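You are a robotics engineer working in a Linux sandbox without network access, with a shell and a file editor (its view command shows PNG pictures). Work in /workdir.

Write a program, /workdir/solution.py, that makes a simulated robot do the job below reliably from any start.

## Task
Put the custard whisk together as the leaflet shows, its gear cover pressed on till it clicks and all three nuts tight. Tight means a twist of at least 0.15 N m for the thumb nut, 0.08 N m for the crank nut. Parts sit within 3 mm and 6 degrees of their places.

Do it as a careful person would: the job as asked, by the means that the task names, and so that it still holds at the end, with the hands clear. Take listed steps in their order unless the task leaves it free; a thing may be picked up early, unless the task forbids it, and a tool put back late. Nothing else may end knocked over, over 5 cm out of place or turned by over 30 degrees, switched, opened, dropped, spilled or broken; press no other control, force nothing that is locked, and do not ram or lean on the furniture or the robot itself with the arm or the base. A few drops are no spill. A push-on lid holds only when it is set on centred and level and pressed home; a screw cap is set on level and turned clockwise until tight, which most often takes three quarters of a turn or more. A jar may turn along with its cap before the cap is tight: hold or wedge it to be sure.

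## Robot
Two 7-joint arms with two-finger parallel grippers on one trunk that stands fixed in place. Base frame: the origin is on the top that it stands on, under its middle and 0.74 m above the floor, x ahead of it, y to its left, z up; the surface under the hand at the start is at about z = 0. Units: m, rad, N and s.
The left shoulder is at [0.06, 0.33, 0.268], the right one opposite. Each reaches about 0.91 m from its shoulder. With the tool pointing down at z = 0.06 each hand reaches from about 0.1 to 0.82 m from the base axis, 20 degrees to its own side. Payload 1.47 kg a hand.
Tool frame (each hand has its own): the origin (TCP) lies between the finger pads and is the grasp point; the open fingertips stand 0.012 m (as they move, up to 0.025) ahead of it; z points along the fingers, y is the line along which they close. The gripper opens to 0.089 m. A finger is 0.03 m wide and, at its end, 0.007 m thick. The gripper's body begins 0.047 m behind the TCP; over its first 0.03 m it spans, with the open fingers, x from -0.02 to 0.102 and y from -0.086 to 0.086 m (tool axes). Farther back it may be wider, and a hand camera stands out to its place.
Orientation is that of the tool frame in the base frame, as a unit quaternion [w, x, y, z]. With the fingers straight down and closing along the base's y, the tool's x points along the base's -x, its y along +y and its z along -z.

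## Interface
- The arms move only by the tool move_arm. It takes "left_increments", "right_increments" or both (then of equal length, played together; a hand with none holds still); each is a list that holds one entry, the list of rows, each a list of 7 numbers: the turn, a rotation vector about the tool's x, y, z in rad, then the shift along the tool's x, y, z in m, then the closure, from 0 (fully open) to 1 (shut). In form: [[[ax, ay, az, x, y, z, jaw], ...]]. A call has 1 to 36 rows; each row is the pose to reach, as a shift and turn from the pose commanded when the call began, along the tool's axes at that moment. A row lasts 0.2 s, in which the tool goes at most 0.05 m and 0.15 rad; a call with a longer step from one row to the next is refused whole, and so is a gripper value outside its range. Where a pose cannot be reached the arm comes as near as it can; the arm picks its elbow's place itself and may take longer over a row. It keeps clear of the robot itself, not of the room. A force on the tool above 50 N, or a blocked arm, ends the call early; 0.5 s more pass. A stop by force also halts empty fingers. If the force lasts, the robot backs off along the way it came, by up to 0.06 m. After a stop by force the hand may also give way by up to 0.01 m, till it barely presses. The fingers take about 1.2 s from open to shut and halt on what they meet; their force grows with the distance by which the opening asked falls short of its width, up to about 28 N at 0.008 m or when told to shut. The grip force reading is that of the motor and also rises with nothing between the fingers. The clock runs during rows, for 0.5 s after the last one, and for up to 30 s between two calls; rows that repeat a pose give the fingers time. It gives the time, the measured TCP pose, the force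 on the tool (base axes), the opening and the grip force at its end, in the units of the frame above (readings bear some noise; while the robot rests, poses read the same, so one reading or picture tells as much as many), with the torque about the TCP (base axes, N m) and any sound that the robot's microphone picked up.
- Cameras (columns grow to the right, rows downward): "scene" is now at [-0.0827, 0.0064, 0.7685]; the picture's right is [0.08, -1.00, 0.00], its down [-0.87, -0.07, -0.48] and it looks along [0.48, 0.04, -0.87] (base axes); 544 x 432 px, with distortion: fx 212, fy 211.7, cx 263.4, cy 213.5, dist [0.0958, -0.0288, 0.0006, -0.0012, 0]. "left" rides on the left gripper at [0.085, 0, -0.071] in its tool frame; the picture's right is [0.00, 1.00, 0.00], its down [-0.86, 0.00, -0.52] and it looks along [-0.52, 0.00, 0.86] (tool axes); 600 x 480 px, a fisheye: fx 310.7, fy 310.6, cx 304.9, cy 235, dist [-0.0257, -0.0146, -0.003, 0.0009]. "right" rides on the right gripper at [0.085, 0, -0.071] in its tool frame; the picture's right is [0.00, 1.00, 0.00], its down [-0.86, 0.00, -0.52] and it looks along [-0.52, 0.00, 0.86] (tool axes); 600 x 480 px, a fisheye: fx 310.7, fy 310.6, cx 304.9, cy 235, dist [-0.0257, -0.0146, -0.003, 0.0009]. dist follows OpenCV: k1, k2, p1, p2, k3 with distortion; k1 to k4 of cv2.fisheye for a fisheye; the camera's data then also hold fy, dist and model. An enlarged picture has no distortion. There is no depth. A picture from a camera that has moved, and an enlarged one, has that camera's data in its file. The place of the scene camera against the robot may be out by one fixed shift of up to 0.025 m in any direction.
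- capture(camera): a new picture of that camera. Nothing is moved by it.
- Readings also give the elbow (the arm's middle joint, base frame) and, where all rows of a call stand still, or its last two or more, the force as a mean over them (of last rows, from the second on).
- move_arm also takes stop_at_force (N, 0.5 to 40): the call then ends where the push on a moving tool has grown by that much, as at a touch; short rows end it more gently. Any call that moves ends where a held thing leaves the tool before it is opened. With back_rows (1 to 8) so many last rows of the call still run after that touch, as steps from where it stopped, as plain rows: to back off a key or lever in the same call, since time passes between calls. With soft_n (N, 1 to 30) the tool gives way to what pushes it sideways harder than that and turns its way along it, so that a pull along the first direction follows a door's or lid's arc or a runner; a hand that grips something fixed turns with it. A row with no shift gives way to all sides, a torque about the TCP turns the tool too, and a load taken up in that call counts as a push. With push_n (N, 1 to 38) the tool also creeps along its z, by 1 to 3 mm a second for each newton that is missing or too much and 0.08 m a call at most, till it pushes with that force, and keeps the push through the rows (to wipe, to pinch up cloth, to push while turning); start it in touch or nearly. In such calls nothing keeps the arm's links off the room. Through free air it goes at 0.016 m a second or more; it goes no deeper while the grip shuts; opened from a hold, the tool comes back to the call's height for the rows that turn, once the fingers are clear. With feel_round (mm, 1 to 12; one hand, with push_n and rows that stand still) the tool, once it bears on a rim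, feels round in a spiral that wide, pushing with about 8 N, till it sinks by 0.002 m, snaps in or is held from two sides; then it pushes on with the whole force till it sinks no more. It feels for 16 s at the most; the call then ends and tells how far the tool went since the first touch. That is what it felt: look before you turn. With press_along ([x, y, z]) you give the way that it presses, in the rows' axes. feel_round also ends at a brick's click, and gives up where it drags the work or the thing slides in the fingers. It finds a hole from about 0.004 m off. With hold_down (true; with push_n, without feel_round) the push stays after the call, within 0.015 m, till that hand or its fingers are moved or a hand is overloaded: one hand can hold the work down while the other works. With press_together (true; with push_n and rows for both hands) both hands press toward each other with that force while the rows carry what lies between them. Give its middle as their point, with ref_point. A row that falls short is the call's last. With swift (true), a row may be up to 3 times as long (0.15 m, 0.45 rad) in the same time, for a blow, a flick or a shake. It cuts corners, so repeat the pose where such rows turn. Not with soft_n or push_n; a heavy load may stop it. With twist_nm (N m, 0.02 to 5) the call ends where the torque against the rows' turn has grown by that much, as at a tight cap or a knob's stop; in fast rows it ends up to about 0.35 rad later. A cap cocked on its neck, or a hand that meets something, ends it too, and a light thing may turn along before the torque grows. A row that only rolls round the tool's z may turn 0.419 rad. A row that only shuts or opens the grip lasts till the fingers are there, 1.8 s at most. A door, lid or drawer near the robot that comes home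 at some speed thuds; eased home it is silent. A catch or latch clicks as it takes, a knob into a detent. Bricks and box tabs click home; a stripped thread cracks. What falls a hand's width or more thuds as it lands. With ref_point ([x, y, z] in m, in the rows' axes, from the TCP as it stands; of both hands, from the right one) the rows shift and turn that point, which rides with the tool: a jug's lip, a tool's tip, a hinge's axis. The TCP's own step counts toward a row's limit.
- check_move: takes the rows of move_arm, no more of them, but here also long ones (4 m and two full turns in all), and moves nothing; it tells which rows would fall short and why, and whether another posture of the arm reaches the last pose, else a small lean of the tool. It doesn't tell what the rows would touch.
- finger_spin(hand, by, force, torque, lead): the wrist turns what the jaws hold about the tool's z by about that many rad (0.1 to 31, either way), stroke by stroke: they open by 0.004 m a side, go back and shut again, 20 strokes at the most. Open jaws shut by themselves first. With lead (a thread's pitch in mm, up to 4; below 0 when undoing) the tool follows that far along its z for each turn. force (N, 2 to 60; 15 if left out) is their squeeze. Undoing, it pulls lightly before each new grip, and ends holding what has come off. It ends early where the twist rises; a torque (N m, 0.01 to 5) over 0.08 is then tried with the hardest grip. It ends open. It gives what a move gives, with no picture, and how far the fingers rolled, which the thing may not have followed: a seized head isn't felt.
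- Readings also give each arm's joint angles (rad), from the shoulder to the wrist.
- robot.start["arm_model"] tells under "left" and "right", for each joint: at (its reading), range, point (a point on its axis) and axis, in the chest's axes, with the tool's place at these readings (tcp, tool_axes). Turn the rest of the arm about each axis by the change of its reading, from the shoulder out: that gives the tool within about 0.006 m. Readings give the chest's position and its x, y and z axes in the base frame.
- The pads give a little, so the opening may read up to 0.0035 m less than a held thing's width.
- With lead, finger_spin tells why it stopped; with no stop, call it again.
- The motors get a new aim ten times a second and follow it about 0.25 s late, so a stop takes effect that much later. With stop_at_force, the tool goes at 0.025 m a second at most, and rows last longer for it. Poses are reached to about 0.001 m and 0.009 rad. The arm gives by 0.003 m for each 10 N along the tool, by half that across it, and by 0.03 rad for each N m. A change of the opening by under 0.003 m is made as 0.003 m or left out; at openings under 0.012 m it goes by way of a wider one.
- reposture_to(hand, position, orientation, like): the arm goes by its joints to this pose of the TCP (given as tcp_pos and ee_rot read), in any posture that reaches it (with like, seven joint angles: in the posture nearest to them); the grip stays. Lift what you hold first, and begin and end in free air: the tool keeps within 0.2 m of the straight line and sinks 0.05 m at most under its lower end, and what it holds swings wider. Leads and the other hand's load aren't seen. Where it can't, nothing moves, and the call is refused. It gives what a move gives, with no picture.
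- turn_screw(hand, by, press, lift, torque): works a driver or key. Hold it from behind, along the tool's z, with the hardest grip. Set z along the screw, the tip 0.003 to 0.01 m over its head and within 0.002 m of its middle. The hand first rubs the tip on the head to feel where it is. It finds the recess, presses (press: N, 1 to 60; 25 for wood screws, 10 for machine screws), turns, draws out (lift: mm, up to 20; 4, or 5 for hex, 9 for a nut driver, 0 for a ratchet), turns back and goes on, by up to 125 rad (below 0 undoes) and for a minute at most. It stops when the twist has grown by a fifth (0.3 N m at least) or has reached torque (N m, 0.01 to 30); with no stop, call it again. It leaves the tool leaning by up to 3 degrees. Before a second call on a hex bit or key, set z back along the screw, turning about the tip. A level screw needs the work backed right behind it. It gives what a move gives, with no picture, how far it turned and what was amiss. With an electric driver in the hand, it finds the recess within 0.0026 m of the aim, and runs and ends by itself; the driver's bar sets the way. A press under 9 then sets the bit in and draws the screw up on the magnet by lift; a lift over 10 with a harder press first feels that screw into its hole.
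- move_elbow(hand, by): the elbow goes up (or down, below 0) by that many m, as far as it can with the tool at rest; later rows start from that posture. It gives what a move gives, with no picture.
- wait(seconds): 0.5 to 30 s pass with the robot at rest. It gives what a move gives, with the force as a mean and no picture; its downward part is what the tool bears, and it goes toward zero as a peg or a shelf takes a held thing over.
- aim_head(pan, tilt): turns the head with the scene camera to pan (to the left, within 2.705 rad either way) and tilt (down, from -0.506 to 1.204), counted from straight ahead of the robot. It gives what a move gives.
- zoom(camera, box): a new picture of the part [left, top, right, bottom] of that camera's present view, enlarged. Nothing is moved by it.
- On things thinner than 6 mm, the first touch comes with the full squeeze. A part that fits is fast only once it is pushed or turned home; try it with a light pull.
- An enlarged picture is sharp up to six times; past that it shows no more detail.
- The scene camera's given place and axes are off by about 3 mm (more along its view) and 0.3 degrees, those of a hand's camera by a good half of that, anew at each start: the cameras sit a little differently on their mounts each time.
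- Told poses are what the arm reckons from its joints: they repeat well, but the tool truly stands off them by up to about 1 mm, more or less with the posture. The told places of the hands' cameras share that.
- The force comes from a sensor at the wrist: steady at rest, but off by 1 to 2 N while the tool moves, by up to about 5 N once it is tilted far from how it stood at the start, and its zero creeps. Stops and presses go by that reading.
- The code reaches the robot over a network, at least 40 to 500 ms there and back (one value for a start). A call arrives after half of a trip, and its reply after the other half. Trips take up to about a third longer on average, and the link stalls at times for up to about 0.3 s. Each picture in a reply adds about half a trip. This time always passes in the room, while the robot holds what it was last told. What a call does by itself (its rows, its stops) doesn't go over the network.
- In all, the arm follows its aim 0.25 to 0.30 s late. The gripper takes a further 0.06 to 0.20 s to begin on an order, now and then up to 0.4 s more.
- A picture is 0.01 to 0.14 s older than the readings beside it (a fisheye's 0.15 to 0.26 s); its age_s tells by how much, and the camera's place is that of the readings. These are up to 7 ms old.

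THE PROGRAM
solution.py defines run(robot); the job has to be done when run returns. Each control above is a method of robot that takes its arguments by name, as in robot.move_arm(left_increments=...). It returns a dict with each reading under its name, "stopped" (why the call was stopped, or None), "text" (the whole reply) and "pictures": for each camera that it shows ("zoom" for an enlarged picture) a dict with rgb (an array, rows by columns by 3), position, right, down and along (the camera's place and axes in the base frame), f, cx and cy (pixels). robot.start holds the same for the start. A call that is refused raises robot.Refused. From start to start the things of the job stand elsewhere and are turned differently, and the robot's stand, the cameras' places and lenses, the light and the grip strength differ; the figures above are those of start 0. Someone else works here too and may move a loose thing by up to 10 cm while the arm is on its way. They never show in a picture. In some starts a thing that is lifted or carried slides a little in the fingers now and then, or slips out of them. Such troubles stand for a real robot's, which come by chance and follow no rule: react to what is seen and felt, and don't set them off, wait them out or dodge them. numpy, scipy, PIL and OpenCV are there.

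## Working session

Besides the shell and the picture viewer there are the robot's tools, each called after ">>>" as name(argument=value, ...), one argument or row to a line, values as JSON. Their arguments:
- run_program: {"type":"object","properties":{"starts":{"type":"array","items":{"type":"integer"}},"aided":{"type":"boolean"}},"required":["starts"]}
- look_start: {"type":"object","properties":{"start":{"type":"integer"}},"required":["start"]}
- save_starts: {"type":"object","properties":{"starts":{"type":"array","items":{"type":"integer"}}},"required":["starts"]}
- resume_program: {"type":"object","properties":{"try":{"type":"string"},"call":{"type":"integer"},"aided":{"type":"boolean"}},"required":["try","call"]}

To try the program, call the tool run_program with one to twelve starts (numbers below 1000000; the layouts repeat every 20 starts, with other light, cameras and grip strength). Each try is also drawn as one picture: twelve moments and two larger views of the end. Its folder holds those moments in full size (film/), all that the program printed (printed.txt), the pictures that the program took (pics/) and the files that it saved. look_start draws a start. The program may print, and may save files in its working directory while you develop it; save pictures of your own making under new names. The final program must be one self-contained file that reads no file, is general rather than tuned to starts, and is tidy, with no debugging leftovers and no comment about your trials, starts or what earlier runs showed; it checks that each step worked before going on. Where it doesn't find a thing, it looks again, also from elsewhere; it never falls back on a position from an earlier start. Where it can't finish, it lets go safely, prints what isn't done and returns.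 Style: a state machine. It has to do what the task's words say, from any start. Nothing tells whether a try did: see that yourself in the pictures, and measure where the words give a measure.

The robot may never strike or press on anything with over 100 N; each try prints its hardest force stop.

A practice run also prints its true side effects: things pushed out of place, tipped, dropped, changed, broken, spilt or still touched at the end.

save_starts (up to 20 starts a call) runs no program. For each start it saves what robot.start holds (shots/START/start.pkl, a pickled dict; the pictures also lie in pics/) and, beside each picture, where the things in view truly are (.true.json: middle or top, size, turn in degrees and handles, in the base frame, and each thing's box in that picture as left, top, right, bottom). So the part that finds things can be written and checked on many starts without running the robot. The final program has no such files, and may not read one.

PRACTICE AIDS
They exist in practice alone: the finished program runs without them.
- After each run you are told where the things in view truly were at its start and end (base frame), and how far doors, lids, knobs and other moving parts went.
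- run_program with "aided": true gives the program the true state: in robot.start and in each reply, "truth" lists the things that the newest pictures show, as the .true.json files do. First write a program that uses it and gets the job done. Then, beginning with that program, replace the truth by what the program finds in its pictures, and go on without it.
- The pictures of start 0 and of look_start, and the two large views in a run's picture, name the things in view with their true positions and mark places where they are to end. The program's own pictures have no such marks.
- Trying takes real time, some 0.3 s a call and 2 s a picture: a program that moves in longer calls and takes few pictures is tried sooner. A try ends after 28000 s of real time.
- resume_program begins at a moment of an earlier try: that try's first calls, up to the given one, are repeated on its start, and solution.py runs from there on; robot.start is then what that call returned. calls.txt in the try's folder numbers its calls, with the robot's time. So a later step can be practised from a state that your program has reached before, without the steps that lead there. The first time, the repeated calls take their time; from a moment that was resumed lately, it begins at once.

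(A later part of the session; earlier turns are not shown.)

```bash
cd /workdir; cat dev/p5_plan.py
```

```text
# ---------------------------------------------------------------------------------------------
# Room for the hand, and ways through it
# ---------------------------------------------------------------------------------------------

FLOOR_GAP = 2 * MM


def clearance(things, pose, opening, load=None, floor=True):
    """How near the hand, and points that ride with it, come to the table and these things (up to 30 mm)."""
    opening = round(opening / MM)
    boxes = hand_boxes(opening) * MM
    points = apply(pose, hand_points(opening) if load is None else np.vstack([hand_points(opening), load]))
    least = min(30 * MM, points[:, 2].min()) if floor else 30 * MM
    for thing in things:
        shape, local = thing.shape, inverse(thing.pose)
        if norm(thing.middle - pose[:3, 3] + 0.08 * pose[:3, 2]) > shape.radius + 0.24:
            continue
        skin = apply(inverse(pose) @ thing.pose, shape.skin)
        skin = skin[(np.abs(skin - [0.03, 0, -0.11]) < [0.11, 0.115, 0.17]).all(1), None]
        if len(skin):
            beyond = np.maximum(boxes[:, ::2] - skin, skin - boxes[:, 1::2])
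            least = min(least, (np.linalg.norm(np.maximum(beyond, 0), axis=2) + np.minimum(beyond.max(2), 0)).min())
        near = points[np.linalg.norm(points - thing.middle, axis=1) < shape.radius + 20 * MM]
        if len(near):
            least = min(least, shape.distance(apply(local, near)))
    return float(least)


def forearm(arm, joints):
    """Points along the arm from its elbow to its wrist, which is the last but one."""
    points = arm.kinematics.chain(joints)[1]
    return np.vstack([np.linspace(points[3], points[5], 5), (points[5] + points[6]) / 2])


def arm_clearance(things, spine):
    """How near the wrist and forearm come to the table and the tall things on it."""
    least = spine[:, 2].min()
    for thing in things:
        if thing.kind in ("leaflet", "wall", "jar", "beater"):
            least = min(least, thing.shape.distance(apply(inverse(thing.pose), spine)))
    return least - 0.06


def crowding(arm, pose, spine):
    """How far the hand and the forearm come into the room that the robot keeps round its arms' bases and its mast."""
    hand, base = apply(pose, hand_points(60))[:, :2], arm.kinematics.shoulder[:2]
    posts = ((base, 0.075, 0), (base * [1, -1], 0.135, 0.21), ((-0.05, 0), 0.06, 0.17))
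    return sum(max(0.0, for_hand - np.linalg.norm(hand - post, axis=1).min(),
                   for_arm - np.linalg.norm(spine[:, :2] - post, axis=1).min()) for post, for_hand, for_arm in posts)


def strain(things, arm, pose):
    """How awkward a pose is for the arm; infinite where it cannot take it."""
    if any(np.divide(gap_between(pose, other), (60 * MM, 20 * DEG)).max() < 1 for other in arm.refused):
        return np.inf
    joints = arm.kinematics.posture(pose)
    margin = arm.kinematics.margin(joints)
    if margin < 0.07:
        return np.inf
    spine = forearm(arm, joints)
    reach = norm(spine[-2] - arm.kinematics.shoulder)
    if reach > 0.635 or arm_clearance(things, spine) < 10 * MM:
        return np.inf
    return 0.12 / margin + 0.15 / max(abs(joints[5]), 0.05) + 30 * max(0.0, reach - 0.56) + 70 * crowding(arm, pose, spine)


def backed(pose, distance):
    return pose @ shift(-EZ * distance)


def raised(pose, height):
    return shift(EZ * height) @ pose


def ways(arm, goal):
    """Paths to the goal: direct if it is close by, else over the top, rolling the wrist either way round."""
    start, shoulder = arm.pose, arm.kinematics.shoulder
    if norm((goal - start)[:2, 3]) < 0.09 and gap_between(start, goal)[1] < 50 * DEG:
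        yield glide(start, goal, 0.03)
    points = np.vstack([hand_points(30), arm.burden])
    for floor, inward in ((0.125, 0), (0.18, 0), (0.23, 0), (0.16, 0.4)):
        first, last = (raised(pose, max(0.0, floor - apply(pose, points)[:, 2].min())) for pose in (start, goal))
        hub = shoulder + 0.3 * unit(((first + last)[:3, 3] / 2 - shoulder) * [1, 1, 0])
        hub[2] = max(first[2, 3], last[2, 3])
        first = shift(inward * (hub - first[:3, 3])) @ first
        for roll in (0, 3.8, -3.8):
            for middle in (glide(first, last, roll=roll), glide(first, last, roll=roll, round_about=shoulder),
                           glide(first, placed(first, hub)) + glide(placed(first, hub), placed(last, hub), roll=roll)
                           + glide(placed(last, hub), last)):
                yield glide(start, first, 0.03) + middle + glide(last, goal, 0.03)


def tightness(things, arm, path):
    """How far the arm is likely to come near its limits along a path, in sum; infinite if it would meet something."""
    joints, total = arm.kinematics.posture(arm.pose), 0.0
    joints = arm.joints if joints is None else np.r_[joints[:6], arm.joints[6] + wrap(joints[6] - arm.joints[6])]
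    for pose in path[::-2][::-1]:
        moved = arm.kinematics.follow(pose, joints, 6)
        if moved is None:
            total += 1.0
            continue
        joints, spine = moved, forearm(arm, moved)
        if arm_clearance(things, spine) < 0:
            return np.inf
        total += max(0.0, 0.12 - arm.kinematics.margin(joints))
    return total


def route(table, arm, goal, then=()):
    """The first path to a pose that is clear for the hand and its load, and from which the arm can go on; or None."""
    things, load, opening = table.but(arm.load), arm.burden, max(arm.opening, arm.asked)
    least = min(15 * MM, *(clearance(things, pose, opening, load) - 2 * MM for pose in (arm.pose, goal)))
    doubtful, arm.hopeless = [], False
    for path in ways(arm, goal):
        if all(clearance(things, pose, opening, load) > least for pose in path):
            tight = tightness(things, arm, path)
            if tight == 0 and arm.reaches(path, then):
                return path + [goal]
            if 0 < tight < np.inf:
                doubtful.append((tight, path))
    for _, path in sorted(doubtful, key=lambda item: item[0])[:10]:
        if arm.reaches(path, then):
            return path + [goal]
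    return None


def unwinding(things, arm):
    """Tracks of the joints to their natural posture that have room all round, the straightest first."""
    def room(joints):
        pose, spine = arm.kinematics.chain(joints)[0], forearm(arm, joints)
        return min(clearance(things, pose, WIDEST, arm.burden), arm_clearance(things, spine),
                   25 * MM - crowding(arm, pose, spine), 25 * MM + arm.kinematics.margin(joints))

    natural, chance = np.array([-0.7, -0.7, 0, 2.7, 0, 1.1, 0]), np.random.default_rng(0)
    least = room(arm.joints) - 3 * MM
    for spread in np.linspace(0, 1, 150):
        shares = np.linspace(0, 1, 30)[1:, None]
        track = arm.joints + (natural - arm.joints) * shares + spread * chance.normal(size=7) * np.sin(np.pi * shares)
        if all(room(joints) > least for joints in track):
            yield track


def unwind(table, arm):
    """Takes an arm whose elbow has sunk, or whose wrist has turned over, back to its natural posture."""
    arm.feel(raised(arm.pose, max(0.0, 0.22 - arm.place[2])), 15, 10 * MM)
    for track in itertools.islice(unwinding(table.but(arm.load), arm), 3):
        with suppress(arm.robot.Refused):
            for joints in track[::-4][::-1]:
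                arm.take_posture(joints)
            return


def travel(table, arm, goal, then=()):
    """Takes the hand to a pose from which it can go on through some more."""
    path = route(table, arm, goal, then)
    if path is None and not arm.hopeless and max(abs(arm.joints[2]), abs(arm.joints[4])) > 1.0:
        unwind(table, arm)
        path = route(table, arm, goal, then)
    if path is None:
        arm.refused.append(goal)
        raise OutOfReach(f"the {arm.side} arm has no clear way")
    if len(path) < 7 and goal[2, 3] < arm.place[2]:
        arm.follow(path, stop_at_force=10)
    else:
        arm.follow(path)


# ---------------------------------------------------------------------------------------------
# Choosing how to take hold of a part
# ---------------------------------------------------------------------------------------------

@dataclass(eq=False)
class Pinch:
    """Where the pads may close on a part: they touch it along a line, a width apart, or up to some play less (mm).

    yaws: the sides (degrees) from which to come, if not from any. fits: the leans at which it serves for mounting."""
    line: np.ndarray
    width: float
    yaws: range = None
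    fits: tuple = (0,)
    play: float = 4.5


def stretch(low, high, x=0.0):
    return np.linspace([x, 0, low], [x, 0, high], 12) * MM


ACROSS = range(0, 360, 180)
PINCHES = {
    "beater": [Pinch(stretch(73, 92), 7.9, fits=range(0, 71, 10)), Pinch(stretch(1, 14), 7.9, fits=())],
    "bridge": [Pinch(stretch(19, 46), 8, range(0, 360, 30)), Pinch(stretch(1.5, 10), 58, ACROSS)],
    "thumb nut": [Pinch(stretch(4.5, 18), 24.7)],
    "crank nut": [Pinch(stretch(4.5, 16), 22.7)],
    "small gear": [Pinch(stretch(2, 11), 33.2, range(0, 360, 30))],
    "large gear": [Pinch(stretch(23.5, 34), 14, range(0, 360, 60)), Pinch(stretch(2, 11), 48.4, range(0, 360, 20), ())],
    "cover": [Pinch(stretch(7, 25), 58, ACROSS)],
    "crank": [Pinch(stretch(2, 12), 24.2, ACROSS), Pinch(stretch(18, 36, 54), 20.8, range(0, 360, 90), ()),
              Pinch(stretch(1, 7, 28), 12.6, ACROSS, ())],
}


@dataclass
class Grasp:
    """pose: the tool's in the part's frame before the fingers shut. grip: the part's in the tool's frame after."""
    pinch: Pinch
    aim: np.ndarray
    skew: float
    pose: np.ndarray
    grip: np.ndarray
    opening: float
    cost: float

    @property
    def width(self):
        return self.pinch.width * MM


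STANDOFF, RETREAT, RELEASE = 40 * MM, 60 * MM, 9 * MM
UPRIGHT, ON_SIDE, AS_IT_IS = (0.0,), (np.pi / 2, -np.pi / 2), ()
# From what tilt (degrees) a part that is let go is sure to fall flat.
RIGHTS_ITSELF = {"beater": 0, "crank": 24, "small gear": 40, "large gear": 40}


def aims(thing, fitting):
    """Cost, pinch, tool's pose on the line of contact, and skew for each way to come at a part as it lies.

    With a skew, a thin shaft turns into line on the table as the fingers shut."""
    up = thing.pose[2, :3]
    for pinch in PINCHES[thing.kind]:
        yaws = np.radians(pinch.yaws) if pinch.yaws else np.arctan2(up[1], up[0]) + np.arange(24) * 15 * DEG
        pitches = {sign * pitch for pitch in (pinch.fits if fitting else range(0, 181, 10)) for sign in (1, -1)}
        skews = (0, 12 * DEG, -12 * DEG) if abs(up[2]) < 0.6 and pinch.width < 10 else (0,)
        for yaw, pitch in itertools.product(yaws, np.radians(sorted(pitches))):
            aim = tool_pose(pinch.line.mean(0), yaw, pitch)
            lean, slope = angle_between(up, -aim[:3, 2]), abs(np.arcsin(up @ aim[:3, 1]))
            if lean < 52 * DEG and slope < (8 * DEG if pitch and pinch.yaws is None else 30 * DEG):
                cost = lean + 2 * slope + PINCHES[thing.kind].index(pinch)
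                yield from ((cost + 6 * abs(skew), pinch, aim, skew) for skew in skews)
                yield from ((cost + 1.2, pinch, aim @ shift(EX * side * 7 * MM), 0) for side in (1, -1))


def bulk_aims(thing):
    """The same for a hold round the part's bulk, from any side; that serves only to move it."""
    skin = apply(thing.pose, thing.shape.skin)
    for yaw, pitch in itertools.product(np.radians(range(0, 360, 15)), np.radians([0, 20, -20, 40, -40])):
        tool = tool_pose(skin.mean(0), yaw, pitch)
        x, y, z = apply(inverse(tool), skin).T
        between = y[(np.abs(x) < 15 * MM) & (z < 5 * MM)]
        width = np.ptp(between) / MM
        if width < 68:
            tool = tool @ shift(EY * (between.min() + between.max()) / 2)
            line = apply(inverse(thing.pose), tool[:3, 3] + stretch(-5, 5))
            yield 1 + abs(pitch) + width / 30, Pinch(line, width, ACROSS, (), width - 3), inverse(thing.pose) @ tool, 0


def room_beside(things, pose, opening):
    """How near the hand comes to anything but the table and the boards on its way in to a grasp."""
    standing = [thing for thing in things if thing.kind != "board"]
    return min(clearance(standing, backed(pose, back), opening, floor=False) for back in (0, STANDOFF / 2, STANDOFF))


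def roomy_grasp(others, thing, pinch, aim, skew):
    """The grasp that goes as deep and opens as wide as there is room for, or None."""
    width, line = pinch.width * MM, pinch.line
    skewed = shift(aim[:3, 3]) @ turn(thing.pose[2, :3] * skew) @ shift(-aim[:3, 3])
    along = np.abs((line[-1] - line[0]) @ aim[:3, :3])
    deepest = along[2] / 2 + 5 * MM * unit(along)[0]
    for depth in np.arange(deepest, -4 * MM, -MM):
        held = backed(aim, tip_reach(width) - depth)
        x, _, z = apply(inverse(held), line).T
        contact = np.mean((np.abs(x) < 13 * MM) & (z < tip_reach(width) - 1.5 * MM))
        pose = thing.pose @ skewed @ held
        if contact < 0.45:
            return None
        if clearance(others, pose, width) > FLOOR_GAP:
            break
    for spare in (18 * MM, 12 * MM, 7 * MM):
        beside = room_beside(others, pose, width + spare)
        if beside > 2.5 * MM and clearance([*others, thing], pose, width + spare) > 0.8 * MM:
            cost = 1.5 * (1 - contact) + 30 * (18 * MM - spare) + 4 * MM / beside
            return Grasp(pinch, aim, skew, skewed @ held, inverse(held), width + spare, cost)
    return None


def refitted(table, thing, grasp, before):
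    """The grasp made to suit a part that was thought to lie as before; on a round place, its roll is not followed."""
    roll = 0.0 if grasp.pinch.yaws else rotvec_of(inverse(before) @ thing.pose)[2]
    return roomy_grasp(table.but(thing), thing, grasp.pinch, spin(-roll) @ grasp.aim, grasp.skew)


def best_pick(table, arms, thing, candidates, sequel):
    """The arm and grasp that best take a part, counting sequel(arm, grasp), the cost of what follows."""
    others = table.but(thing)
    options = []
    for (cost, pinch, aim, skew), arm in itertools.product(candidates, arms):
        pose = thing.pose @ aim
        outward = (pose[:3, 3] - arm.kinematics.shoulder) * [1, 1, 0]
        if norm(outward) < 0.68:
            cost += 2 * norm(outward) + 0.15 * angle_between(outward, pose[:3, 0])
            options.append((cost, arm, pinch, aim, skew))
    found, sequels = [], {}
    for cost, arm, pinch, aim, skew in sorted(options, key=lambda option: option[0])[:1200]:
        grasp = roomy_grasp(others, thing, pinch, aim, skew)
        if grasp:
            cost += grasp.cost + max(strain(others, arm, backed(thing.pose @ grasp.pose, back)) for back in (0, STANDOFF))
        if grasp and cost < np.inf:
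            key = arm, grasp.grip[:3, 0 if pinch.yaws else 2:].round(4).tobytes()
            if key not in sequels:
                sequels[key] = sequel(arm, grasp)
            if sequels[key] < np.inf:
                found.append((cost + sequels[key], arm, grasp))
        if len(found) == 12 or found and len(sequels) >= 10:
            break
    return min(found, key=lambda option: option[0])[1:] if found else None


def free_spots(table, thing, arm):
    """Flat places to put a part down, with the most room round them first."""
    others = [other for other in table.but(thing) if other.kind not in ("board", "wall")]
    shunned = [pose[:3, 3] for pose in arm.refused]
    outline = cKDTree(np.vstack([apply(other.pose, other.shape.skin) for other in others] + shunned)[:, :2])
    far, middle = table.all("leaflet")[0].pose[:2, 3]
    spots = []
    for x, y in itertools.product(np.arange(0.14, far + 0.05, 0.02), middle + np.arange(-0.5, 0.5, 0.02)):
        spot = np.array([x, y, 0.0])
        room = outline.query(spot[:2])[0] - thing.shape.radius
        distance = norm((spot - arm.kinematics.shoulder)[:2])
        if room > 15 * MM and 0.25 < distance < 0.56 and norm(spot[:2] - table.jar.pose[:2, 3]) > 0.1 and (
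                x < far or abs(y - middle) > 0.22):
            floors = {table.floor(spot + point) for point in circle(thing.shape.radius + 8 * MM, 0, 8)}
            if len(floors) == 1:
                spots.append((min(room, 0.09) - 0.08 * norm(spot - thing.middle), spot + EZ * floors.pop()))
    chosen = []
    for _, spot in sorted(spots, key=lambda item: -item[0]):
        if len(chosen) < 5 and all(norm(spot - other) > 0.07 for other in chosen):
            chosen.append(spot)
    return chosen


def better_tilts(thing):
    """How a part had best be put down: upright, or on its side if it cannot be turned so far."""
    if thing.kind not in ("beater", "thumb nut", "crank nut"):
        return [UPRIGHT]
    far_over = tilt_of(thing.pose) > (45 if thing.kind == "beater" else 125) * DEG
    return [ON_SIDE, UPRIGHT] if far_over else [UPRIGHT, ON_SIDE]


def attitudes(thing, grip, tilts, rough):
    """Costs and attitudes of the tool from which a held part comes to rest at one of these tilts."""
    axis = grip[:3, 2]
    if tilts == AS_IT_IS:
        yield 0.0, placed(thing.pose @ inverse(grip), np.zeros(3))
    shorts = np.radians(range(0, RIGHTS_ITSELF.get(thing.kind, 16) * (2 if rough else 1) + 1, 8))
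    for tilt, short in itertools.product(tilts, shorts):
        pitch = wrap(np.arctan2(-axis[0], -axis[2]) + tilt)
        pitch -= np.sign(pitch) * min(short, abs(pitch))
        if abs(pitch) < 67 * DEG and abs(axis[1]) < 0.3:
            yield 1.5 * abs(pitch) + 2 * short, tool_pose(np.zeros(3), 0, pitch)


def put_downs(thing, grip, spot, tilts, rough):
    """Costs and poses of the tool that leave a held part at a spot; if roughly, it may have to fall a little."""
    for cost, level in attitudes(thing, grip, tilts, rough):
        lowest = apply(level @ grip, thing.shape.corners)[:, 2].min()
        drop = max(0.0, lowest + 0.8 * MM - apply(level, hand_points(25))[:, 2].min())
        if drop < (14 if rough or angle_between(level[:3, 2], -EZ) < 10 * DEG else 4) * MM:
            middle = apply(level @ grip, thing.shape.middle)
            level = shift([-middle[0], -middle[1], drop - lowest]) @ level
            for yaw in np.arange(12) * 30 * DEG:
                yield cost + drop / (5 * MM), shift(spot) @ spin(yaw) @ level


def retake_cost(things, arm, thing, pose):
    """How awkward a part would be to take again: from above, or leaning over its head if it lies."""
    up = pose[:3, 2]
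    point, lying = apply(pose, PINCHES[thing.kind][0].line.mean(0)), abs(up[2]) < 0.6
    toward = np.arctan2(up[1], up[0]) if lying else yaw_of(pose)
    tools = [backed(tool_pose(point, toward + yaw, sign * lying * 25 * DEG), 28 * MM) for yaw, sign in ((0, -1), (np.pi, 1))]
    return min(5.0, *(strain(things, arm, tool) + 10 * MM / max(clearance(things, tool, 45 * MM, floor=False), 1e-6)
                      for tool in tools))


def plan_put_down(table, arm, thing, grip, opening, manners, spots):
    """The cost and the tool's pose of the best way to put a part down, in the first of these manners that will do."""
    others = table.but(thing)
    beside = [other for other in others if other.kind != "board"]
    for (rank, manner), spot in itertools.product(enumerate(manners), spots):
        options = []
        for cost, pose in sorted(put_downs(thing, grip, spot, *manner), key=lambda item: item[0])[:24]:
            room = clearance(beside, raised(pose, 12 * MM), opening, apply(grip, thing.shape.corners))
            if room > 10 * MM and clearance(others, pose, opening) > 0.5 * MM:
                cost += max(strain(others, arm, pose), strain(others, arm, backed(pose, STANDOFF)))
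                options.append((cost + 5 * rank + retake_cost(beside, arm, thing, pose @ grip), pose))
        best = min(options, key=lambda item: item[0], default=(np.inf, None))
        if best[0] < np.inf:
            return best
    return np.inf, None
```

```bash
cd /workdir; cat dev/p6_job.py | sed -n 1,340p
```

```text
# ---------------------------------------------------------------------------------------------
# The leaflet's steps, and the state machine that goes through them
# ---------------------------------------------------------------------------------------------

@dataclass(eq=False)
class Step:
    """A part's seat in the jar's frame and the way to it (mm).

    entry: the height over the seat at which the part meets its peg or socket. gap: the room above that which
    lets the camera see both. period: the turn (degrees) after which it fits again. catch: the height at which
    it rests before it is screwed or pressed home. slack: how far off that height it may seem to be. twist: the
    least that counts as tight (N m). fast: it has been felt to be tight, or heard to click."""
    kind: str
    x: float
    z: float
    entry: float
    gap: float
    period: int
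    catch: float = 0.0
    slack: float = 5.0
    twist: float = 0.0
    fast: bool = False
    done: bool = False
    setbacks: float = 0

    def seats(self, base=None):
        base = shift([self.x * MM, 0, self.z * MM]) if base is None else base
        return [base @ spin(yaw * DEG) for yaw in range(0, 360, self.period)]

    @property
    def hover(self):
        return (self.entry + self.gap) * MM


def leaflet_steps():
    return [*(Step("beater", side * SOCKET_X, SOCKET_FLOOR, 18, 6, 15, slack=10) for side in (-1, 1)),
            Step("bridge", 0, LUG_TOP, 31, 6, 180),
            *(Step("thumb nut", side * STUD_X, 91.5, 13.5, 13, 15, catch=7, slack=3.2, twist=0.15) for side in (-1, 1)),
            *(Step("small gear", side * SOCKET_X, 95.5, 17, 22, 90) for side in (-1, 1)),
            Step("large gear", 0, 95.5, 48.3, 29, 60),
            Step("cover", 0, 91.5, 52.3, 6, 180, catch=3),
            Step("crank", 0, 118.5, 25.3, 14, 180),
            Step("crank nut", 0, 130.5, 13.3, 13, 15, catch=7, slack=3.2, twist=0.08)]


STATIONS = {"left": (0.25, 0.43, 0.60), "right": (-0.12, -0.30, -0.48)}
JAR_LOOSE = ((4 * MM, 4 * MM, MM), (0.15 * DEG, 0.15 * DEG, 2 * DEG))
MOST_SETBACKS = 12
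REPLANNED = {"approach": "plan", "align": "carry", "search": "survey", "seek_jar": "recover", "screw": "check"}
CLOSING = {"give_up": "finish", "finish": "report", "report": None}


def station(arm, y, again=0):
    """A pose to look over the table from; each further search looks from elsewhere."""
    x, z, lean = ((0.33, 0.30, -15), (0.40, 0.24, -22), (0.29, 0.26, -5))[again % 3]
    return tool_pose([x, y, z], 90 * DEG if arm.side == "left" else -90 * DEG, lean * DEG)


class Job:
    """Each state is a method that returns the next state's name, or raises Trouble; the closing ones run in order."""

    def __init__(self, robot):
        self.robot = robot
        self.arms = [Arm(robot, side) for side in ("left", "right")]
        self.table = Table(self.arms)
        self.steps = leaflet_steps()
        self.step, self.arm = self.steps[0], self.arms[0]
        self.thing = self.grasp = self.seat = self.view = None
        self.fitting = self.jar_known = False
        self.surveys = self.searches = self.misses = self.rise = self.clarity = 0

    def run(self):
        state = "survey"
        while state:
            state = self.advance(state)

    def advance(self, state):
        try:
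            following = getattr(self, state)()
        except OutOfReach as trouble:
            self.set_back(trouble, 0.5)
            following = REPLANNED.get(state, state)
        except Exception as trouble:
            if not isinstance(trouble, Trouble): import traceback; say("CRASH", traceback.format_exc()[-1500:])  # DEV
            self.set_back(trouble)
            following = "recover"
        if state in CLOSING:
            return CLOSING[state]
        return following if self.step.done or self.step.setbacks <= MOST_SETBACKS else "give_up"

    def set_back(self, why, weight=1.0):
        print(f"{self.step.kind}: {why}")
        self.step.setbacks += weight

    # ----- moving about -----

    def use(self, arm):
        """Makes this the working arm, with the other one out of its way."""
        for other in self.arms:
            if other is not arm:
                self.park(other)
        self.arm = arm

    def park(self, arm):
        pose = station(arm, STATIONS[arm.side][-1])
        if gap_between(arm.pose, pose)[0] > 20 * MM:
            travel(self.table, arm, pose)

    def go_to_see(self, thing, distance):
        """Takes a hand to where its camera sees a thing well, and not from where it looked before."""
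        options, hiders = [], self.table.hiders(thing)
        for arm, yaw, pitch in itertools.product(self.arms, np.arange(12) * 30 * DEG, np.radians([10, -20, 35])):
            tool = backed(tool_pose(thing.middle, yaw, pitch), distance)
            if norm((tool[:3, 3] - arm.kinematics.shoulder)[:2]) < 0.68:
                view = View(arm.lens["rgb"], tool @ arm.mount, 200, (300, 240), hiders)
                cost = 5 * (1 - share_seen(thing.shape, thing.pose, view)) + abs(pitch - 10 * DEG)
                cost += 0.25 * gap_between(arm.pose, tool)[1] + 2 * norm(thing.middle - arm.kinematics.shoulder)
                cost += sum(max(0.0, 2 - 15 * norm(view.eye - eye)) for eye in thing.looks)
                options.append((cost, arm, tool))
        options = [(cost + strain(self.table.things, arm, tool), arm, tool)
                   for cost, arm, tool in options if clearance(self.table.things, tool, WIDEST) > 20 * MM]
        cost, arm, tool = min(options, key=lambda option: option[0], default=(np.inf, None, None))
        if cost == np.inf:
            raise Trouble("there is no place to look from")
        self.use(arm)
        arm.asked = WIDEST
        travel(self.table, arm, tool)
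        thing.looks.append((arm.pose @ arm.mount)[:3, 3])

    def close_up(self, thing, border=14 * MM):
        self.go_to_see(thing, 0.085 + 0.5 * thing.shape.radius)
        return self.arm.picture_of(thing.corners, border)

    def let_go(self):
        arm = self.arm
        arm.load = None
        arm.set_opening(min(self.grasp.width + RELEASE, WIDEST))
        clear = backed(arm.pose, 10 * MM)
        arm.follow(glide(arm.aim, clear, 4 * MM) + glide(clear, backed(clear, RETREAT - 10 * MM), 15 * MM))

    # ----- finding things -----

    def overview(self, arm, y):
        arm.asked = WIDEST
        travel(self.table, arm, station(arm, y, self.surveys))
        if arm.mount is arm.told_mount:
            arm.calibrate()
        return stitched(arm.picture([75, 30, 320, 275]), arm.picture([290, 30, 535, 275]))

    def survey(self):
        """Looks over the whole table."""
        views = []
        for arm in self.arms:
            if views or self.surveys:
                self.use(arm)
            own = [self.overview(arm, y) for y in STATIONS[arm.side]]
            arm.white = table_colour(own)
            for view in own:
                view.white = arm.white
            views += own
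        self.surveys += 1
        self.table.find_fixtures(views)
        self.jar_known = True
        for kind in KINDS:
            self.table.find(kind, views)
        return "choose"

    def choose(self):
        """Takes up the leaflet's next step."""
        steps = [step for step in self.steps if not step.done]
        if not steps:
            return "finish"
        if steps[0] is not self.step:
            self.step, self.searches = steps[0], 0
            for arm in self.arms:
                arm.refused.clear()
        self.misses = 0
        if self.surveys < 3 and any(len(self.table.all(kind)) < KINDS[kind].count for kind in KINDS):
            return "survey"
        for self.thing in self.table.loose(*KINDS):
            if self.thing.score < 0.3 and self.thing.kind != "large gear" and not self.thing.looks and self.surveys < 4:
                return "verify"
        loose = self.table.loose(self.step.kind)
        if not loose:
            self.set_back("it was not found")
            return "survey"
        self.thing = min(loose, key=lambda thing: len(thing.looks) + tilt_of(thing.pose) / 2 - thing.score)
        return "look"

    def confirm(self):
        """Sees from close by whether the part is there and how it lies; in doubt, from other sides too."""
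        thing, sure = self.thing, KINDS[self.thing.kind].sure
        for again in range(3):
            self.view = self.close_up(thing)
            fit = self.table.examine(thing, self.view)
            note("look " + thing.kind, fit, [self.view])  # DEV
            if fit.score < 0.6 * sure:
                break
            moved = norm(apply(fit.pose, thing.shape.middle) - thing.middle)
            agrees = again and moved < 3 * MM and angle_between(fit.pose[:3, 2], thing.pose[:3, 2]) < 8 * DEG
            thing.pose = phased(thing.kind, self.table.levelled(thing.kind, fit.pose), self.view)
            if agrees or fit.score > sure and moved < 15 * MM:
                return True
        return False

    def verify(self):
        """Makes sure of a doubtful find at once, lest the true part stand in the hands' way unknown."""
        return "choose" if self.confirm() else "search"

    def look(self):
        return "plan" if self.confirm() else "search"

    def search(self):
        """The part is not where it was: looks round that place, before the whole table is gone over again."""
        thing, table = self.thing, self.table
        self.set_back(f"the {thing.kind} is not where it was", 0.5)
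        table.forget(thing)
        self.searches += 1
        if self.searches % 2 == 0:
            return "survey"
        place = thing.middle * [1, 1, 0]
        self.go_to_see(Thing("board", shift(place), looks=thing.looks), 0.2)
        view = self.arm.picture_of(place + circle(0.11 + thing.shape.radius, 0, 8))
        table.find(thing.kind, [view], 0.2, place)
        return "choose" if len(table.all(thing.kind)) == KINDS[thing.kind].count else "survey"

    def seek_jar(self):
        """The jar is not where it was: looks for it from higher up."""
        arm = self.arm
        self.set_back("the jar is not where it was")
        arm.feel(raised(arm.pose, 60 * MM), 15, 10 * MM)
        travel(self.table, arm, placed(arm.pose, [*arm.place[:2], max(arm.place[2], 0.3)]))
        self.table.find_jar([arm.picture_of(apply(self.table.jar.pose, circle(0.2, 0.08, 8)))])
        self.jar_known = True
        return "carry" if arm.load else "check"

    # ----- taking a part -----

    def headroom(self):
        """The height over its seat at which the part is clear of the whole whisk."""
        top = max(thing.corners[:, 2].max() for thing in (self.table.jar, *self.table.fitted))
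        return max(self.step.hover + 15 * MM, top + 8 * MM - self.step.z * MM)

    def mountings(self, arm, grip, width, seats):
        """Cost, seat and the least height (m) to which the hand can take it, for each way to mount the held part."""
        others, options = self.table.but(self.thing), []
        for seat in seats:
            tool = self.table.jar.pose @ seat @ inverse(grip)
            low = next((low for low in np.arange(0, 1 if self.step.kind == "cover" else 8, 2) * MM
                        if clearance(others, raised(tool, low), width + RELEASE) > 0.3 * MM), None)
            room = 0 if low is None else clearance(others, raised(tool, low + 8 * MM), width + RELEASE)
            if room > 2 * MM:
                cost = max(strain(others, arm, pose) for pose in (tool, backed(tool, RETREAT), raised(tool, self.headroom())))
                options.append((cost + (low + 5 * MM) / room + low / MM + angle_between(tool[:3, 2], -EZ), seat, low))
        return [option for option in options if option[0] < np.inf]

    def picks(self):
        """Whether each is for mounting, with the best pick for each purpose in turn, where there is one.

        A part that cannot be mounted as it lies is laid down better, gently or else roughly; at worst, or where
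        the arms keep failing to get at it, it is merely moved."""
        def mounting(arm, grasp):
            return min((cost for cost, _, _ in self.mountings(arm, grasp.grip, grasp.width, self.step.seats())), default=np.inf)

        def laying(all_tilts, rough):
            return lambda arm, grasp: plan_put_down(table, arm, thing, grasp.grip, grasp.width + RELEASE,
                                                    [(tilts, rough) for tilts in all_tilts], spots[arm])[0]

        table, thing = self.table, self.thing
        spots = {arm: free_spots(table, thing, arm) for arm in self.arms}
        purposes = [(aims(thing, True), mounting)] if thing.kind == self.step.kind else []
        purposes += [(aims(thing, False), laying(better_tilts(thing), rough)) for rough in (False, True)]
        baulked = sum(norm(pose[:3, 3] - thing.middle) < 0.12 for arm in self.arms for pose in arm.refused) > 3
        purposes.insert(0 if baulked else 3, ([*aims(thing, False), *bulk_aims(thing)], laying([AS_IT_IS], True)))
        for candidates, sequel in purposes:
            best = best_pick(table, self.arms, thing, candidates, sequel)
            if best:
                yield sequel is mounting, *best

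    def plan(self):
        """Chooses how to take the part; if there is no way, a neighbour is to be moved first."""
        thing, wanted = self.thing, self.thing.kind == self.step.kind
        for self.fitting, arm, self.grasp in self.picks():
            self.use(arm)
            say("plan", arm.side, "fitting", self.fitting, "cost %.2f open %.0f" % (self.grasp.cost, self.grasp.opening / MM), "bulk" * int(self.grasp.pinch.play != 4.5), "pitch %.0f" % (np.arctan2(-self.grasp.grip[0, 2], -self.grasp.grip[2, 2]) / DEG), pz(self.thing.pose @ self.grasp.pose))  # DEV
            return "approach"
        for arm in self.arms:
            arm.refused.clear()
        neighbours = [other for other in self.table.loose(*KINDS) if other is not thing
                      and norm(other.middle - thing.middle) < other.shape.radius + thing.shape.radius + 50 * MM]
        if not wanted or not neighbours or len(thing.looks) < 2:
            raise Trouble(f"the {thing.kind} cannot be taken as it lies")
        self.thing = min(neighbours, key=lambda other: len(other.looks) * 20 * MM + other.shape.distance(apply(inverse(other.pose), thing.corners)))
        self.set_back(f"the {self.thing.kind} is in the way")
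        return "look"

    def approach(self):
        """Measures the part once more from just in front of it, and makes the grasp suit that."""
        arm, thing, table = self.arm, self.thing, self.table
        planned = thing.pose @ self.grasp.pose
        arm.asked = self.grasp.opening
        travel(table, arm, backed(planned, STANDOFF), (planned, raised(planned, 45 * MM)))
        view = arm.picture_of(thing.corners)
        fit = table.measure(thing.kind, thing.pose, [view], 3 * MM, thing)
        if fit.score > 0.1:
            fit = table.measure(thing.kind, fit.pose, [view, self.view], 1.2 * MM, thing)
        note("pick " + thing.kind, fit, [view])  # DEV
        moved = norm(apply(fit.pose, thing.shape.middle) - thing.middle)
        if fit.score < 0.6 * KINDS[thing.kind].sure or moved > 6 * MM:
            self.set_back(f"the {thing.kind} does not lie as it did", 0.5)
            return "look"
        before, thing.pose = thing.pose, table.levelled(thing.kind, fit.pose)
        grasp = refitted(table, thing, self.grasp, before)
        if grasp: say("   moved %.1f mm %.1f deg" % tuple(np.divide(gap_between(planned, thing.pose @ grasp.pose), (MM, DEG))))  # DEV
        if grasp is None or np.divide(gap_between(planned, thing.pose @ grasp.pose), (8 * MM, 12 * DEG)).max() > 1:
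            self.set_back("the grasp does not suit it after all", 0.5)
            return "plan"
        self.grasp = grasp
        return "take"

    def take(self):
        """Goes down round the part, shuts the fingers and lifts it. A grasp that is baulked is not tried again."""
        arm, thing, grasp = self.arm, self.thing, self.grasp
        goal = thing.pose @ grasp.pose
        arm.asked = grasp.opening
        arm.settle(backed(goal, 22 * MM), 1.2 * MM)
        arm.feel(goal, 6, 3 * MM)
        if gap_between(arm.pose, goal)[0] < 4 * MM:
            arm.set_opening(0.0)
        if arm.opening > grasp.width + 2 * MM:
            arm.refused.append(goal)
            raise Trouble("something is in the fingers' way")
        if arm.opening < grasp.width - grasp.pinch.play * MM:
            raise Trouble("the fingers did not close on it")
        arm.load, arm.grip, arm.sounds, self.seat = thing, grasp.grip, "", None
        clear = raised(arm.aim, 20 * MM)
        arm.follow(glide(arm.aim, clear, 5 * MM) + glide(clear, raised(clear, 25 * MM), 15 * MM))
        self.check_hold()
        return "carry" if self.fitting else "put_down"
```

```bash
cd /workdir; cat dev/p6_job.py | sed -n 341,680p
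```

```text
    def holds(self):
        return self.arm.load is not None and self.arm.opening > 3 * MM

    def check_hold(self):
        if not self.holds():
            raise Trouble("it slipped out of the fingers")

    def measure_grip(self, view, least=0.15):
        """Finds the held part anew, for it may slide or swing between the pads; tells how well it was seen."""
        arm, thing, fits = self.arm, self.thing, []
        view = view.behind([(self.table.jar.shape, self.table.jar.pose)])
        pads = shift(EZ * (tip_reach(self.grasp.width) - 8 * MM))
        # A beater seen from the side or end on shows too little of its swing to be trusted.
        pitches, give = ((0,), 0.25 * DEG) if thing.kind == "beater" else ((0, 12, -12), 4 * DEG)
        for x, z, pitch in itertools.product((0, 5, -5), (0, 5, -5, 10), pitches):
            pose = arm.pose @ pads @ shift([x * MM, 0, z * MM]) @ turn(EY * pitch * DEG) @ inverse(pads) @ arm.grip
            for reach in (4 * MM, 1.2 * MM):
                fit = fit_edges(thing.shape, pose, [view], reach, ((3 * MM, 0.5 * MM, 2 * MM), (0.7 * DEG, give, 2 * DEG)),
                                arm.pose[:3, :3], least=0.1)
                pose = fit.pose
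            fits.append(fit)
            if fits[0].score > KINDS[thing.kind].sure:
                break
        fit = max(fits, key=lambda fit: fit.score + 0.04 * (fit is fits[0]))
        note("held " + thing.kind, fit, [view], thing.shape)  # DEV
        say("   grip change", len(fits), (inverse(arm.pose) @ fit.pose - self.grasp.grip)[:3, 3] / MM, rotvec_of(inverse(arm.pose) @ fit.pose @ inverse(self.grasp.grip)) / DEG)  # DEV
        if fit.score > least:
            arm.grip = inverse(arm.pose) @ phased(thing.kind, fit.pose, view)
        thing.pose = arm.pose @ arm.grip
        return fit.score

    def put_down(self):
        """Leaves the part at a free spot, from where it can be taken better."""
        arm, thing = self.arm, self.thing
        manners = list(itertools.product([*better_tilts(thing), AS_IT_IS], (False, True)))
        for hover in (40 * MM, 20 * MM):
            self.check_hold()
            _, place = plan_put_down(self.table, arm, thing, arm.grip, self.grasp.width + RELEASE, manners,
                                     free_spots(self.table, thing, arm))
            if place is None:
                raise Trouble("there is no place to put it down")
            travel(self.table, arm, raised(place, hover), (place, backed(place, RETREAT)))
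            if hover > 30 * MM:
                self.measure_grip(arm.picture_of(apply(arm.pose @ arm.grip, thing.shape.corners)), 0.2)
        arm.feel(raised(place, -2 * MM), 5, MM)
        thing.pose, thing.looks, thing.score = arm.pose @ arm.grip, [], 2.0
        self.step.setbacks += 0.5
        self.let_go()
        return "choose" if self.jar_known else "survey"

    # ----- mounting it -----

    def goal(self):
        """The tool's pose at which the held part is in its seat."""
        return self.table.jar.pose @ self.seat @ inverse(self.arm.grip)

    def height(self):
        """How far the held part is over its seat."""
        return self.arm.pose[2, 3] - self.goal()[2, 3]

    def choose_seat(self, seats):
        options = self.mountings(self.arm, self.arm.grip, self.grasp.width, seats)
        if not options:
            raise Trouble("it cannot be mounted as it is held")
        _, self.seat, low = min(options, key=lambda option: option[0] + (
            0 if self.seat is None else gap_between(self.seat, option[1])[1]))
        self.rise = max(low, self.step.catch * MM)

    def measure_whisk(self, view):
        """Finds the jar anew by all that is mounted on it, if need be in a wider picture; tells if it is there."""
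        table, shape = self.table, self.table.whisk()
        hiders = [(thing.shape, thing.pose) for thing in table.things
                  if thing is self.thing or thing.kind in ("small gear", "large gear", "crank")]

        def best(view, moves):
            fits = []
            for x, y, yaw in moves:
                pose = table.jar.pose @ shift([x * MM, y * MM, 0]) @ spin(yaw * DEG)
                for reach in (4 * MM, 1.2 * MM):
                    fit = fit_edges(shape, pose, [view], reach, JAR_LOOSE, most=2500, least=0.15)
                    pose = fit.pose
                fits.append(fit)
                if fit.score > 0.42:
                    break
            fit = max(fits, key=lambda fit: fit.score + 0.03 * (fit is fits[0]))
            note("whisk", fit, [view], shape)  # DEV
            return fit

        fit = best(view.behind(hiders), [(0, 0, 0)])
        if fit.score < 0.38:
            view = self.arm.picture_of(apply(table.jar.pose, shape.corners))
            fit = best(view.behind(hiders), itertools.product((0, 7, -7), (0, 7, -7), (0, 4, -4)))
        self.jar_known = fit.score > 0.24
        if self.jar_known:
            table.move_jar(fit.pose)
        return self.jar_known

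    def measure_peg(self, view):
        """Turns the seat to suit the square or hexagon that the part goes onto."""
        step, table = self.step, self.table
        kind, period = {"small gear": ("beater", 90), "crank": ("large gear", 60)}[step.kind]
        peg = min(table.all(kind), key=lambda thing: norm((thing.pose - table.jar.pose @ self.seat)[:2, 3]))
        fit = keyed(kind, peg.pose, view.behind([(self.thing.shape, self.thing.pose)]), np.arange(-period / 2, period / 2, 7.5), 0.5 * MM)
        note("peg " + kind, fit, [view], KEYS[kind])  # DEV
        found = inverse(table.jar.pose) @ fit.pose if fit.score > 0.3 else peg.seat
        base = shift([*((found + peg.seat)[:2, 3] / 2), step.z * MM]) @ spin(wrap(yaw_of(found), period * DEG))
        self.choose_seat(step.seats(base))

    def picture_over_seat(self, reach):
        """A picture of the held part and of what lies within this reach of its seat."""
        arm = self.arm
        self.check_hold()
        peg = apply(self.table.jar.pose @ self.seat, circle(reach, 0.5 * self.step.entry * MM, 4))
        held = apply(arm.pose @ arm.grip, self.thing.shape.corners)
        return arm.picture_of(np.vstack([held[(held - arm.place) @ arm.pose[:3, 0] > -45 * MM], peg]))

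    def carry(self):
        """Brings the part high over its seat, and makes sure of the grip and the jar before going lower."""
        self.seat = None
        self.choose_seat(self.step.seats())
        goal = self.goal()
        travel(self.table, self.arm, raised(goal, self.headroom()), (goal, backed(goal, RETREAT)))
        view = self.picture_over_seat(0.06)
        self.clarity = self.measure_grip(view)
        if self.clarity < 0.15:
            raise Trouble("it is not to be made out in the fingers")
        return "align" if self.measure_whisk(view) else "seek_jar"

    def align(self):
        """Holds the part just over its seat, by a picture that shows both."""
        arm, step = self.arm, self.step
        for _ in range(3):
            self.choose_seat(step.seats(self.seat))
            travel(self.table, arm, raised(self.goal(), step.hover))
            view = self.picture_over_seat(0.03)
            self.measure_grip(view, 0.7 * self.clarity)
            if not self.measure_whisk(view):
                return "seek_jar"
            if step.kind in ("small gear", "crank"):
                self.measure_peg(view)
            distance, angle = gap_between(arm.pose, raised(self.goal(), step.hover))
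            say("   off by %.2f mm %.2f deg" % (distance / MM, angle / DEG), (raised(self.goal(), step.hover) - arm.pose)[:3, 3] / MM)  # DEV
            if distance < 3 * MM and angle < 5 * DEG:
                return "insert"
        raise Trouble("it does not stay in line with its seat")

    def lower(self):
        """Lowers the part till it bears, and pushes it over a chamfer; tells if it is as far down as it should go."""
        for force in (7,) if self.step.kind == "bridge" else (7, 13):
            touched = self.arm.feel(raised(self.goal(), self.rise - 8 * MM), force)["stopped"]
            self.check_hold()
            if not touched or self.is_down():
                return bool(touched)
        return False

    def is_down(self):
        say("   height %.1f" % (self.height() / MM), "lateral", (self.arm.pose - self.goal())[:2, 3] / MM)  # DEV
        return abs(self.height() - self.rise) < self.step.slack * MM

    def insert(self):
        step = self.step
        self.arm.settle(raised(self.goal(), (step.entry + 3) * MM), 0.7 * MM)
        if self.lower() or self.height() > self.rise and self.coax():
            return "screw" if step.twist else "press" if step.catch else "square_up"
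        return "withdraw"

    def withdraw(self):
        """Lifts a part that does not go home, to line it up anew; every third time, to take it anew."""
        self.misses += 1
        self.set_back("it does not go into its seat", 0.5)
        self.arm.feel(raised(self.arm.pose, self.step.hover - self.height()), 15, 4 * MM)
        return "carry" if self.misses % 3 else "put_down"

    def coax(self):
        """Tries a keyed part a little turned to either side, and feels round for the hole, till it goes down."""
        arm, seat = self.arm, self.seat
        TAG[0] = "stuck"; arm.picture_of(apply(arm.pose @ arm.grip, self.thing.shape.corners), 15 * MM)  # DEV
        if self.step.kind in ("small gear", "large gear", "crank") and self.height() < 14 * MM:
            for angle in (6, -6, 12, -12):
                lifted, height = raised(arm.pose, 2 * MM), self.height() + 2 * MM
                self.seat = seat @ spin(angle * DEG)
                arm.follow([lifted, *glide(lifted, raised(self.goal(), height), 0.01), raised(self.goal(), height)])
                if self.lower():
                    return True
            return False
        arm.play([arm.aim] * 3, push_n=10, feel_round=2.5, press_along=[*map(float, -arm.pose[2, :3])])
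        if not self.measure_whisk(self.picture_over_seat(0.06)):
            return False
        return self.is_down() or self.step.period == 60 and self.height() < 14 * MM and self.coax()

    def square_up(self):
        """Turns a gear or the crank on its axle to stand as in the leaflet, so that the next gear meshes."""
        arm, step = self.arm, self.step
        if step.kind in ("small gear", "large gear", "crank"):
            before = self.seat
            self.choose_seat(step.seats(placed(np.eye(4), before[:3, 3])))
            turned = wrap(yaw_of(self.seat) - yaw_of(before))
            if abs(turned) > 2 * DEG:
                axis = self.table.jar.pose @ before
                start = raised(arm.pose, 0.5 * MM)
                arm.follow([axis @ spin(angle) @ inverse(axis) @ start for angle in np.linspace(0, turned, int(abs(turned) / 0.1) + 2)])
            for peg in self.table.fitted:
                if peg.kind in ("beater", "large gear") and norm((peg.seat - before)[:2, 3]) < 5 * MM:
                    peg.seat = peg.seat @ spin(turned)
        return "release"

    def press(self):
        """Presses the cover home, till its click is heard."""
        arm = self.arm
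        for force in (28, 36):
            arm.feel(raised(arm.pose, -25 * MM), force, 0.8 * MM)
            say("   height %.1f" % (self.height() / MM), arm.sounds)  # DEV
            self.step.fast = "snap" in arm.sounds or "click" in arm.sounds
            if self.step.fast:
                return "release"
        return "withdraw"

    def screw(self):
        """Runs a nut down its thread, from a grip that is in line with the stud, till it is tight."""
        arm, step, width = self.arm, self.step, self.grasp.width
        arm.load = None
        arm.set_opening(width + RELEASE)
        arm.grip = inverse(tool_pose(EZ * (PINCHES[step.kind][0].line[0, 2] + tip_reach(width))))
        self.seat = placed(spin(yaw_of(inverse(self.table.jar.pose) @ arm.pose @ arm.grip)), self.seat[:3, 3])
        self.thing.seat = self.seat
        if self.height() > 30 * MM:
            travel(self.table, arm, raised(self.goal(), 30 * MM))
        arm.settle(raised(self.goal(), self.rise), 0.6 * MM)
        twist, stopped = step.twist * max(1.7 - 0.2 * self.misses, 1.15), ""
        while not stopped and self.height() > -2 * MM:
            turns = (self.height() + 3 * MM) / MM
            if SPIN_BY < 10: arm.spin(1.0, lead=1.0); step.fast = True; return "release"  # DEV
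            stopped = arm.spin(min(31, 2 * np.pi * turns), lead=1.0, torque=twist)
            say("   height %.1f" % (self.height() / MM), stopped)  # DEV
        step.fast = "twist" in stopped and self.height() < 4 * MM
        if stopped and not step.fast:
            arm.spin(-2 * np.pi, lead=-1.0)
        return "release"

    def release(self):
        self.thing.seat = self.seat
        self.let_go()
        return "check"

    def seat_fit(self, view):
        """The part's fit in its seat, or somewhat over it."""
        thing, table = self.thing, self.table
        view = view.behind(table.hiders(thing, *table.all("cover", "beater"), table.jar))
        fits = [fit_edges(thing.shape, raised(thing.pose, height * MM), [view], 2 * MM, ((MM, MM, 3 * MM), 2 * DEG), least=0.1)
                for height in np.arange(0, self.step.entry + 1, 4)]
        fit = max(fits, key=lambda fit: fit.score + 0.06 * (fit is fits[0]))
        note("seated " + thing.kind, fit, [view], thing.shape)  # DEV
        return fit

    def check(self):
        """Makes sure by a picture that the part sits in its seat; in doubt, by one more from another side."""
        thing, step = self.thing, self.step
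        self.table.move_jar(self.table.jar.pose)
        thing.looks = [(self.arm.pose @ self.arm.mount)[:3, 3]]
        for again in (False, True):
            at_hand = not again and norm(self.arm.place - thing.middle) < 0.15
            view = self.arm.picture_of(thing.corners, 25 * MM) if at_hand else self.close_up(thing, 25 * MM)
            if not self.measure_whisk(view):
                return "seek_jar"
            fit = self.seat_fit(view)
            if fit.score > 0.33 or step.fast:
                break
        off = inverse(thing.pose) @ fit.pose
        say("   sits", pz(off))  # DEV
        in_line = fit.score > 0.2 and norm(off[:2, 3]) < 4 * MM and tilt_of(off) < 6 * DEG
        step.done = step.fast if step.catch else in_line and abs(off[2, 3]) < 5 * MM
        if step.done:
            return "choose"
        self.set_back("it is not home")
        if step.twist and in_line:
            self.rise = float(np.clip(off[2, 3] - MM, 0, step.catch * MM))
            self.misses += self.rise < 3 * MM
            return "screw"
        thing.pose, thing.seat = fit.pose, None
        return "choose"

    # ----- when something goes wrong, and the end -----

    def recover(self):
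        """Gets the hand clear, and goes on from what is sure."""
        arm, thing = self.arm, self.thing
        arm.read(self.robot.wait(seconds=1))
        if self.holds():
            arm.feel(raised(arm.pose, 40 * MM), 20, 8 * MM)
            return "put_down"
        dropped, arm.load = arm.load, None
        if dropped and self.seat is not None and norm((arm.pose - self.goal())[:2, 3]) < 10 * MM:
            return "release"
        if dropped:
            thing.pose = shift(apply(arm.pose @ arm.grip, thing.shape.middle) * [1, 1, 0])
        elif arm.asked == 0:
            arm.set_opening(max(self.grasp.opening, arm.opening + RELEASE))
        if arm.place[2] < 0.2:
            arm.feel(backed(arm.pose, 40 * MM), 20, 8 * MM)
        if dropped:
            return "search"
        if not self.jar_known:
            return "survey"
        return "check" if thing and thing.seat is not None and thing.kind == self.step.kind and not self.step.done else "choose"

    def give_up(self):
        """Leaves what a hand still holds at a free spot or, failing that, on whatever is under it."""
        arm = self.arm
        with suppress(Trouble):
            if self.holds():
                arm.feel(raised(arm.pose, 40 * MM), 20, 8 * MM)
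                self.put_down()
        if self.holds():
            for _ in range(4):
                if arm.feel(raised(arm.pose, -80 * MM), 6, 4 * MM)["stopped"]:
                    break
        if arm.asked == 0:
            self.let_go()

    def finish(self):
        """Takes both hands clear."""
        for arm in self.arms:
            self.park(arm)

    def report(self):
        missing = [step.kind for step in self.steps if not step.done]
        print("Not done: " + ", ".join(missing) if missing else "The whisk is together.")


def run(robot):
    Job(robot).run()
SPIN_BY = 31  # DEV
```

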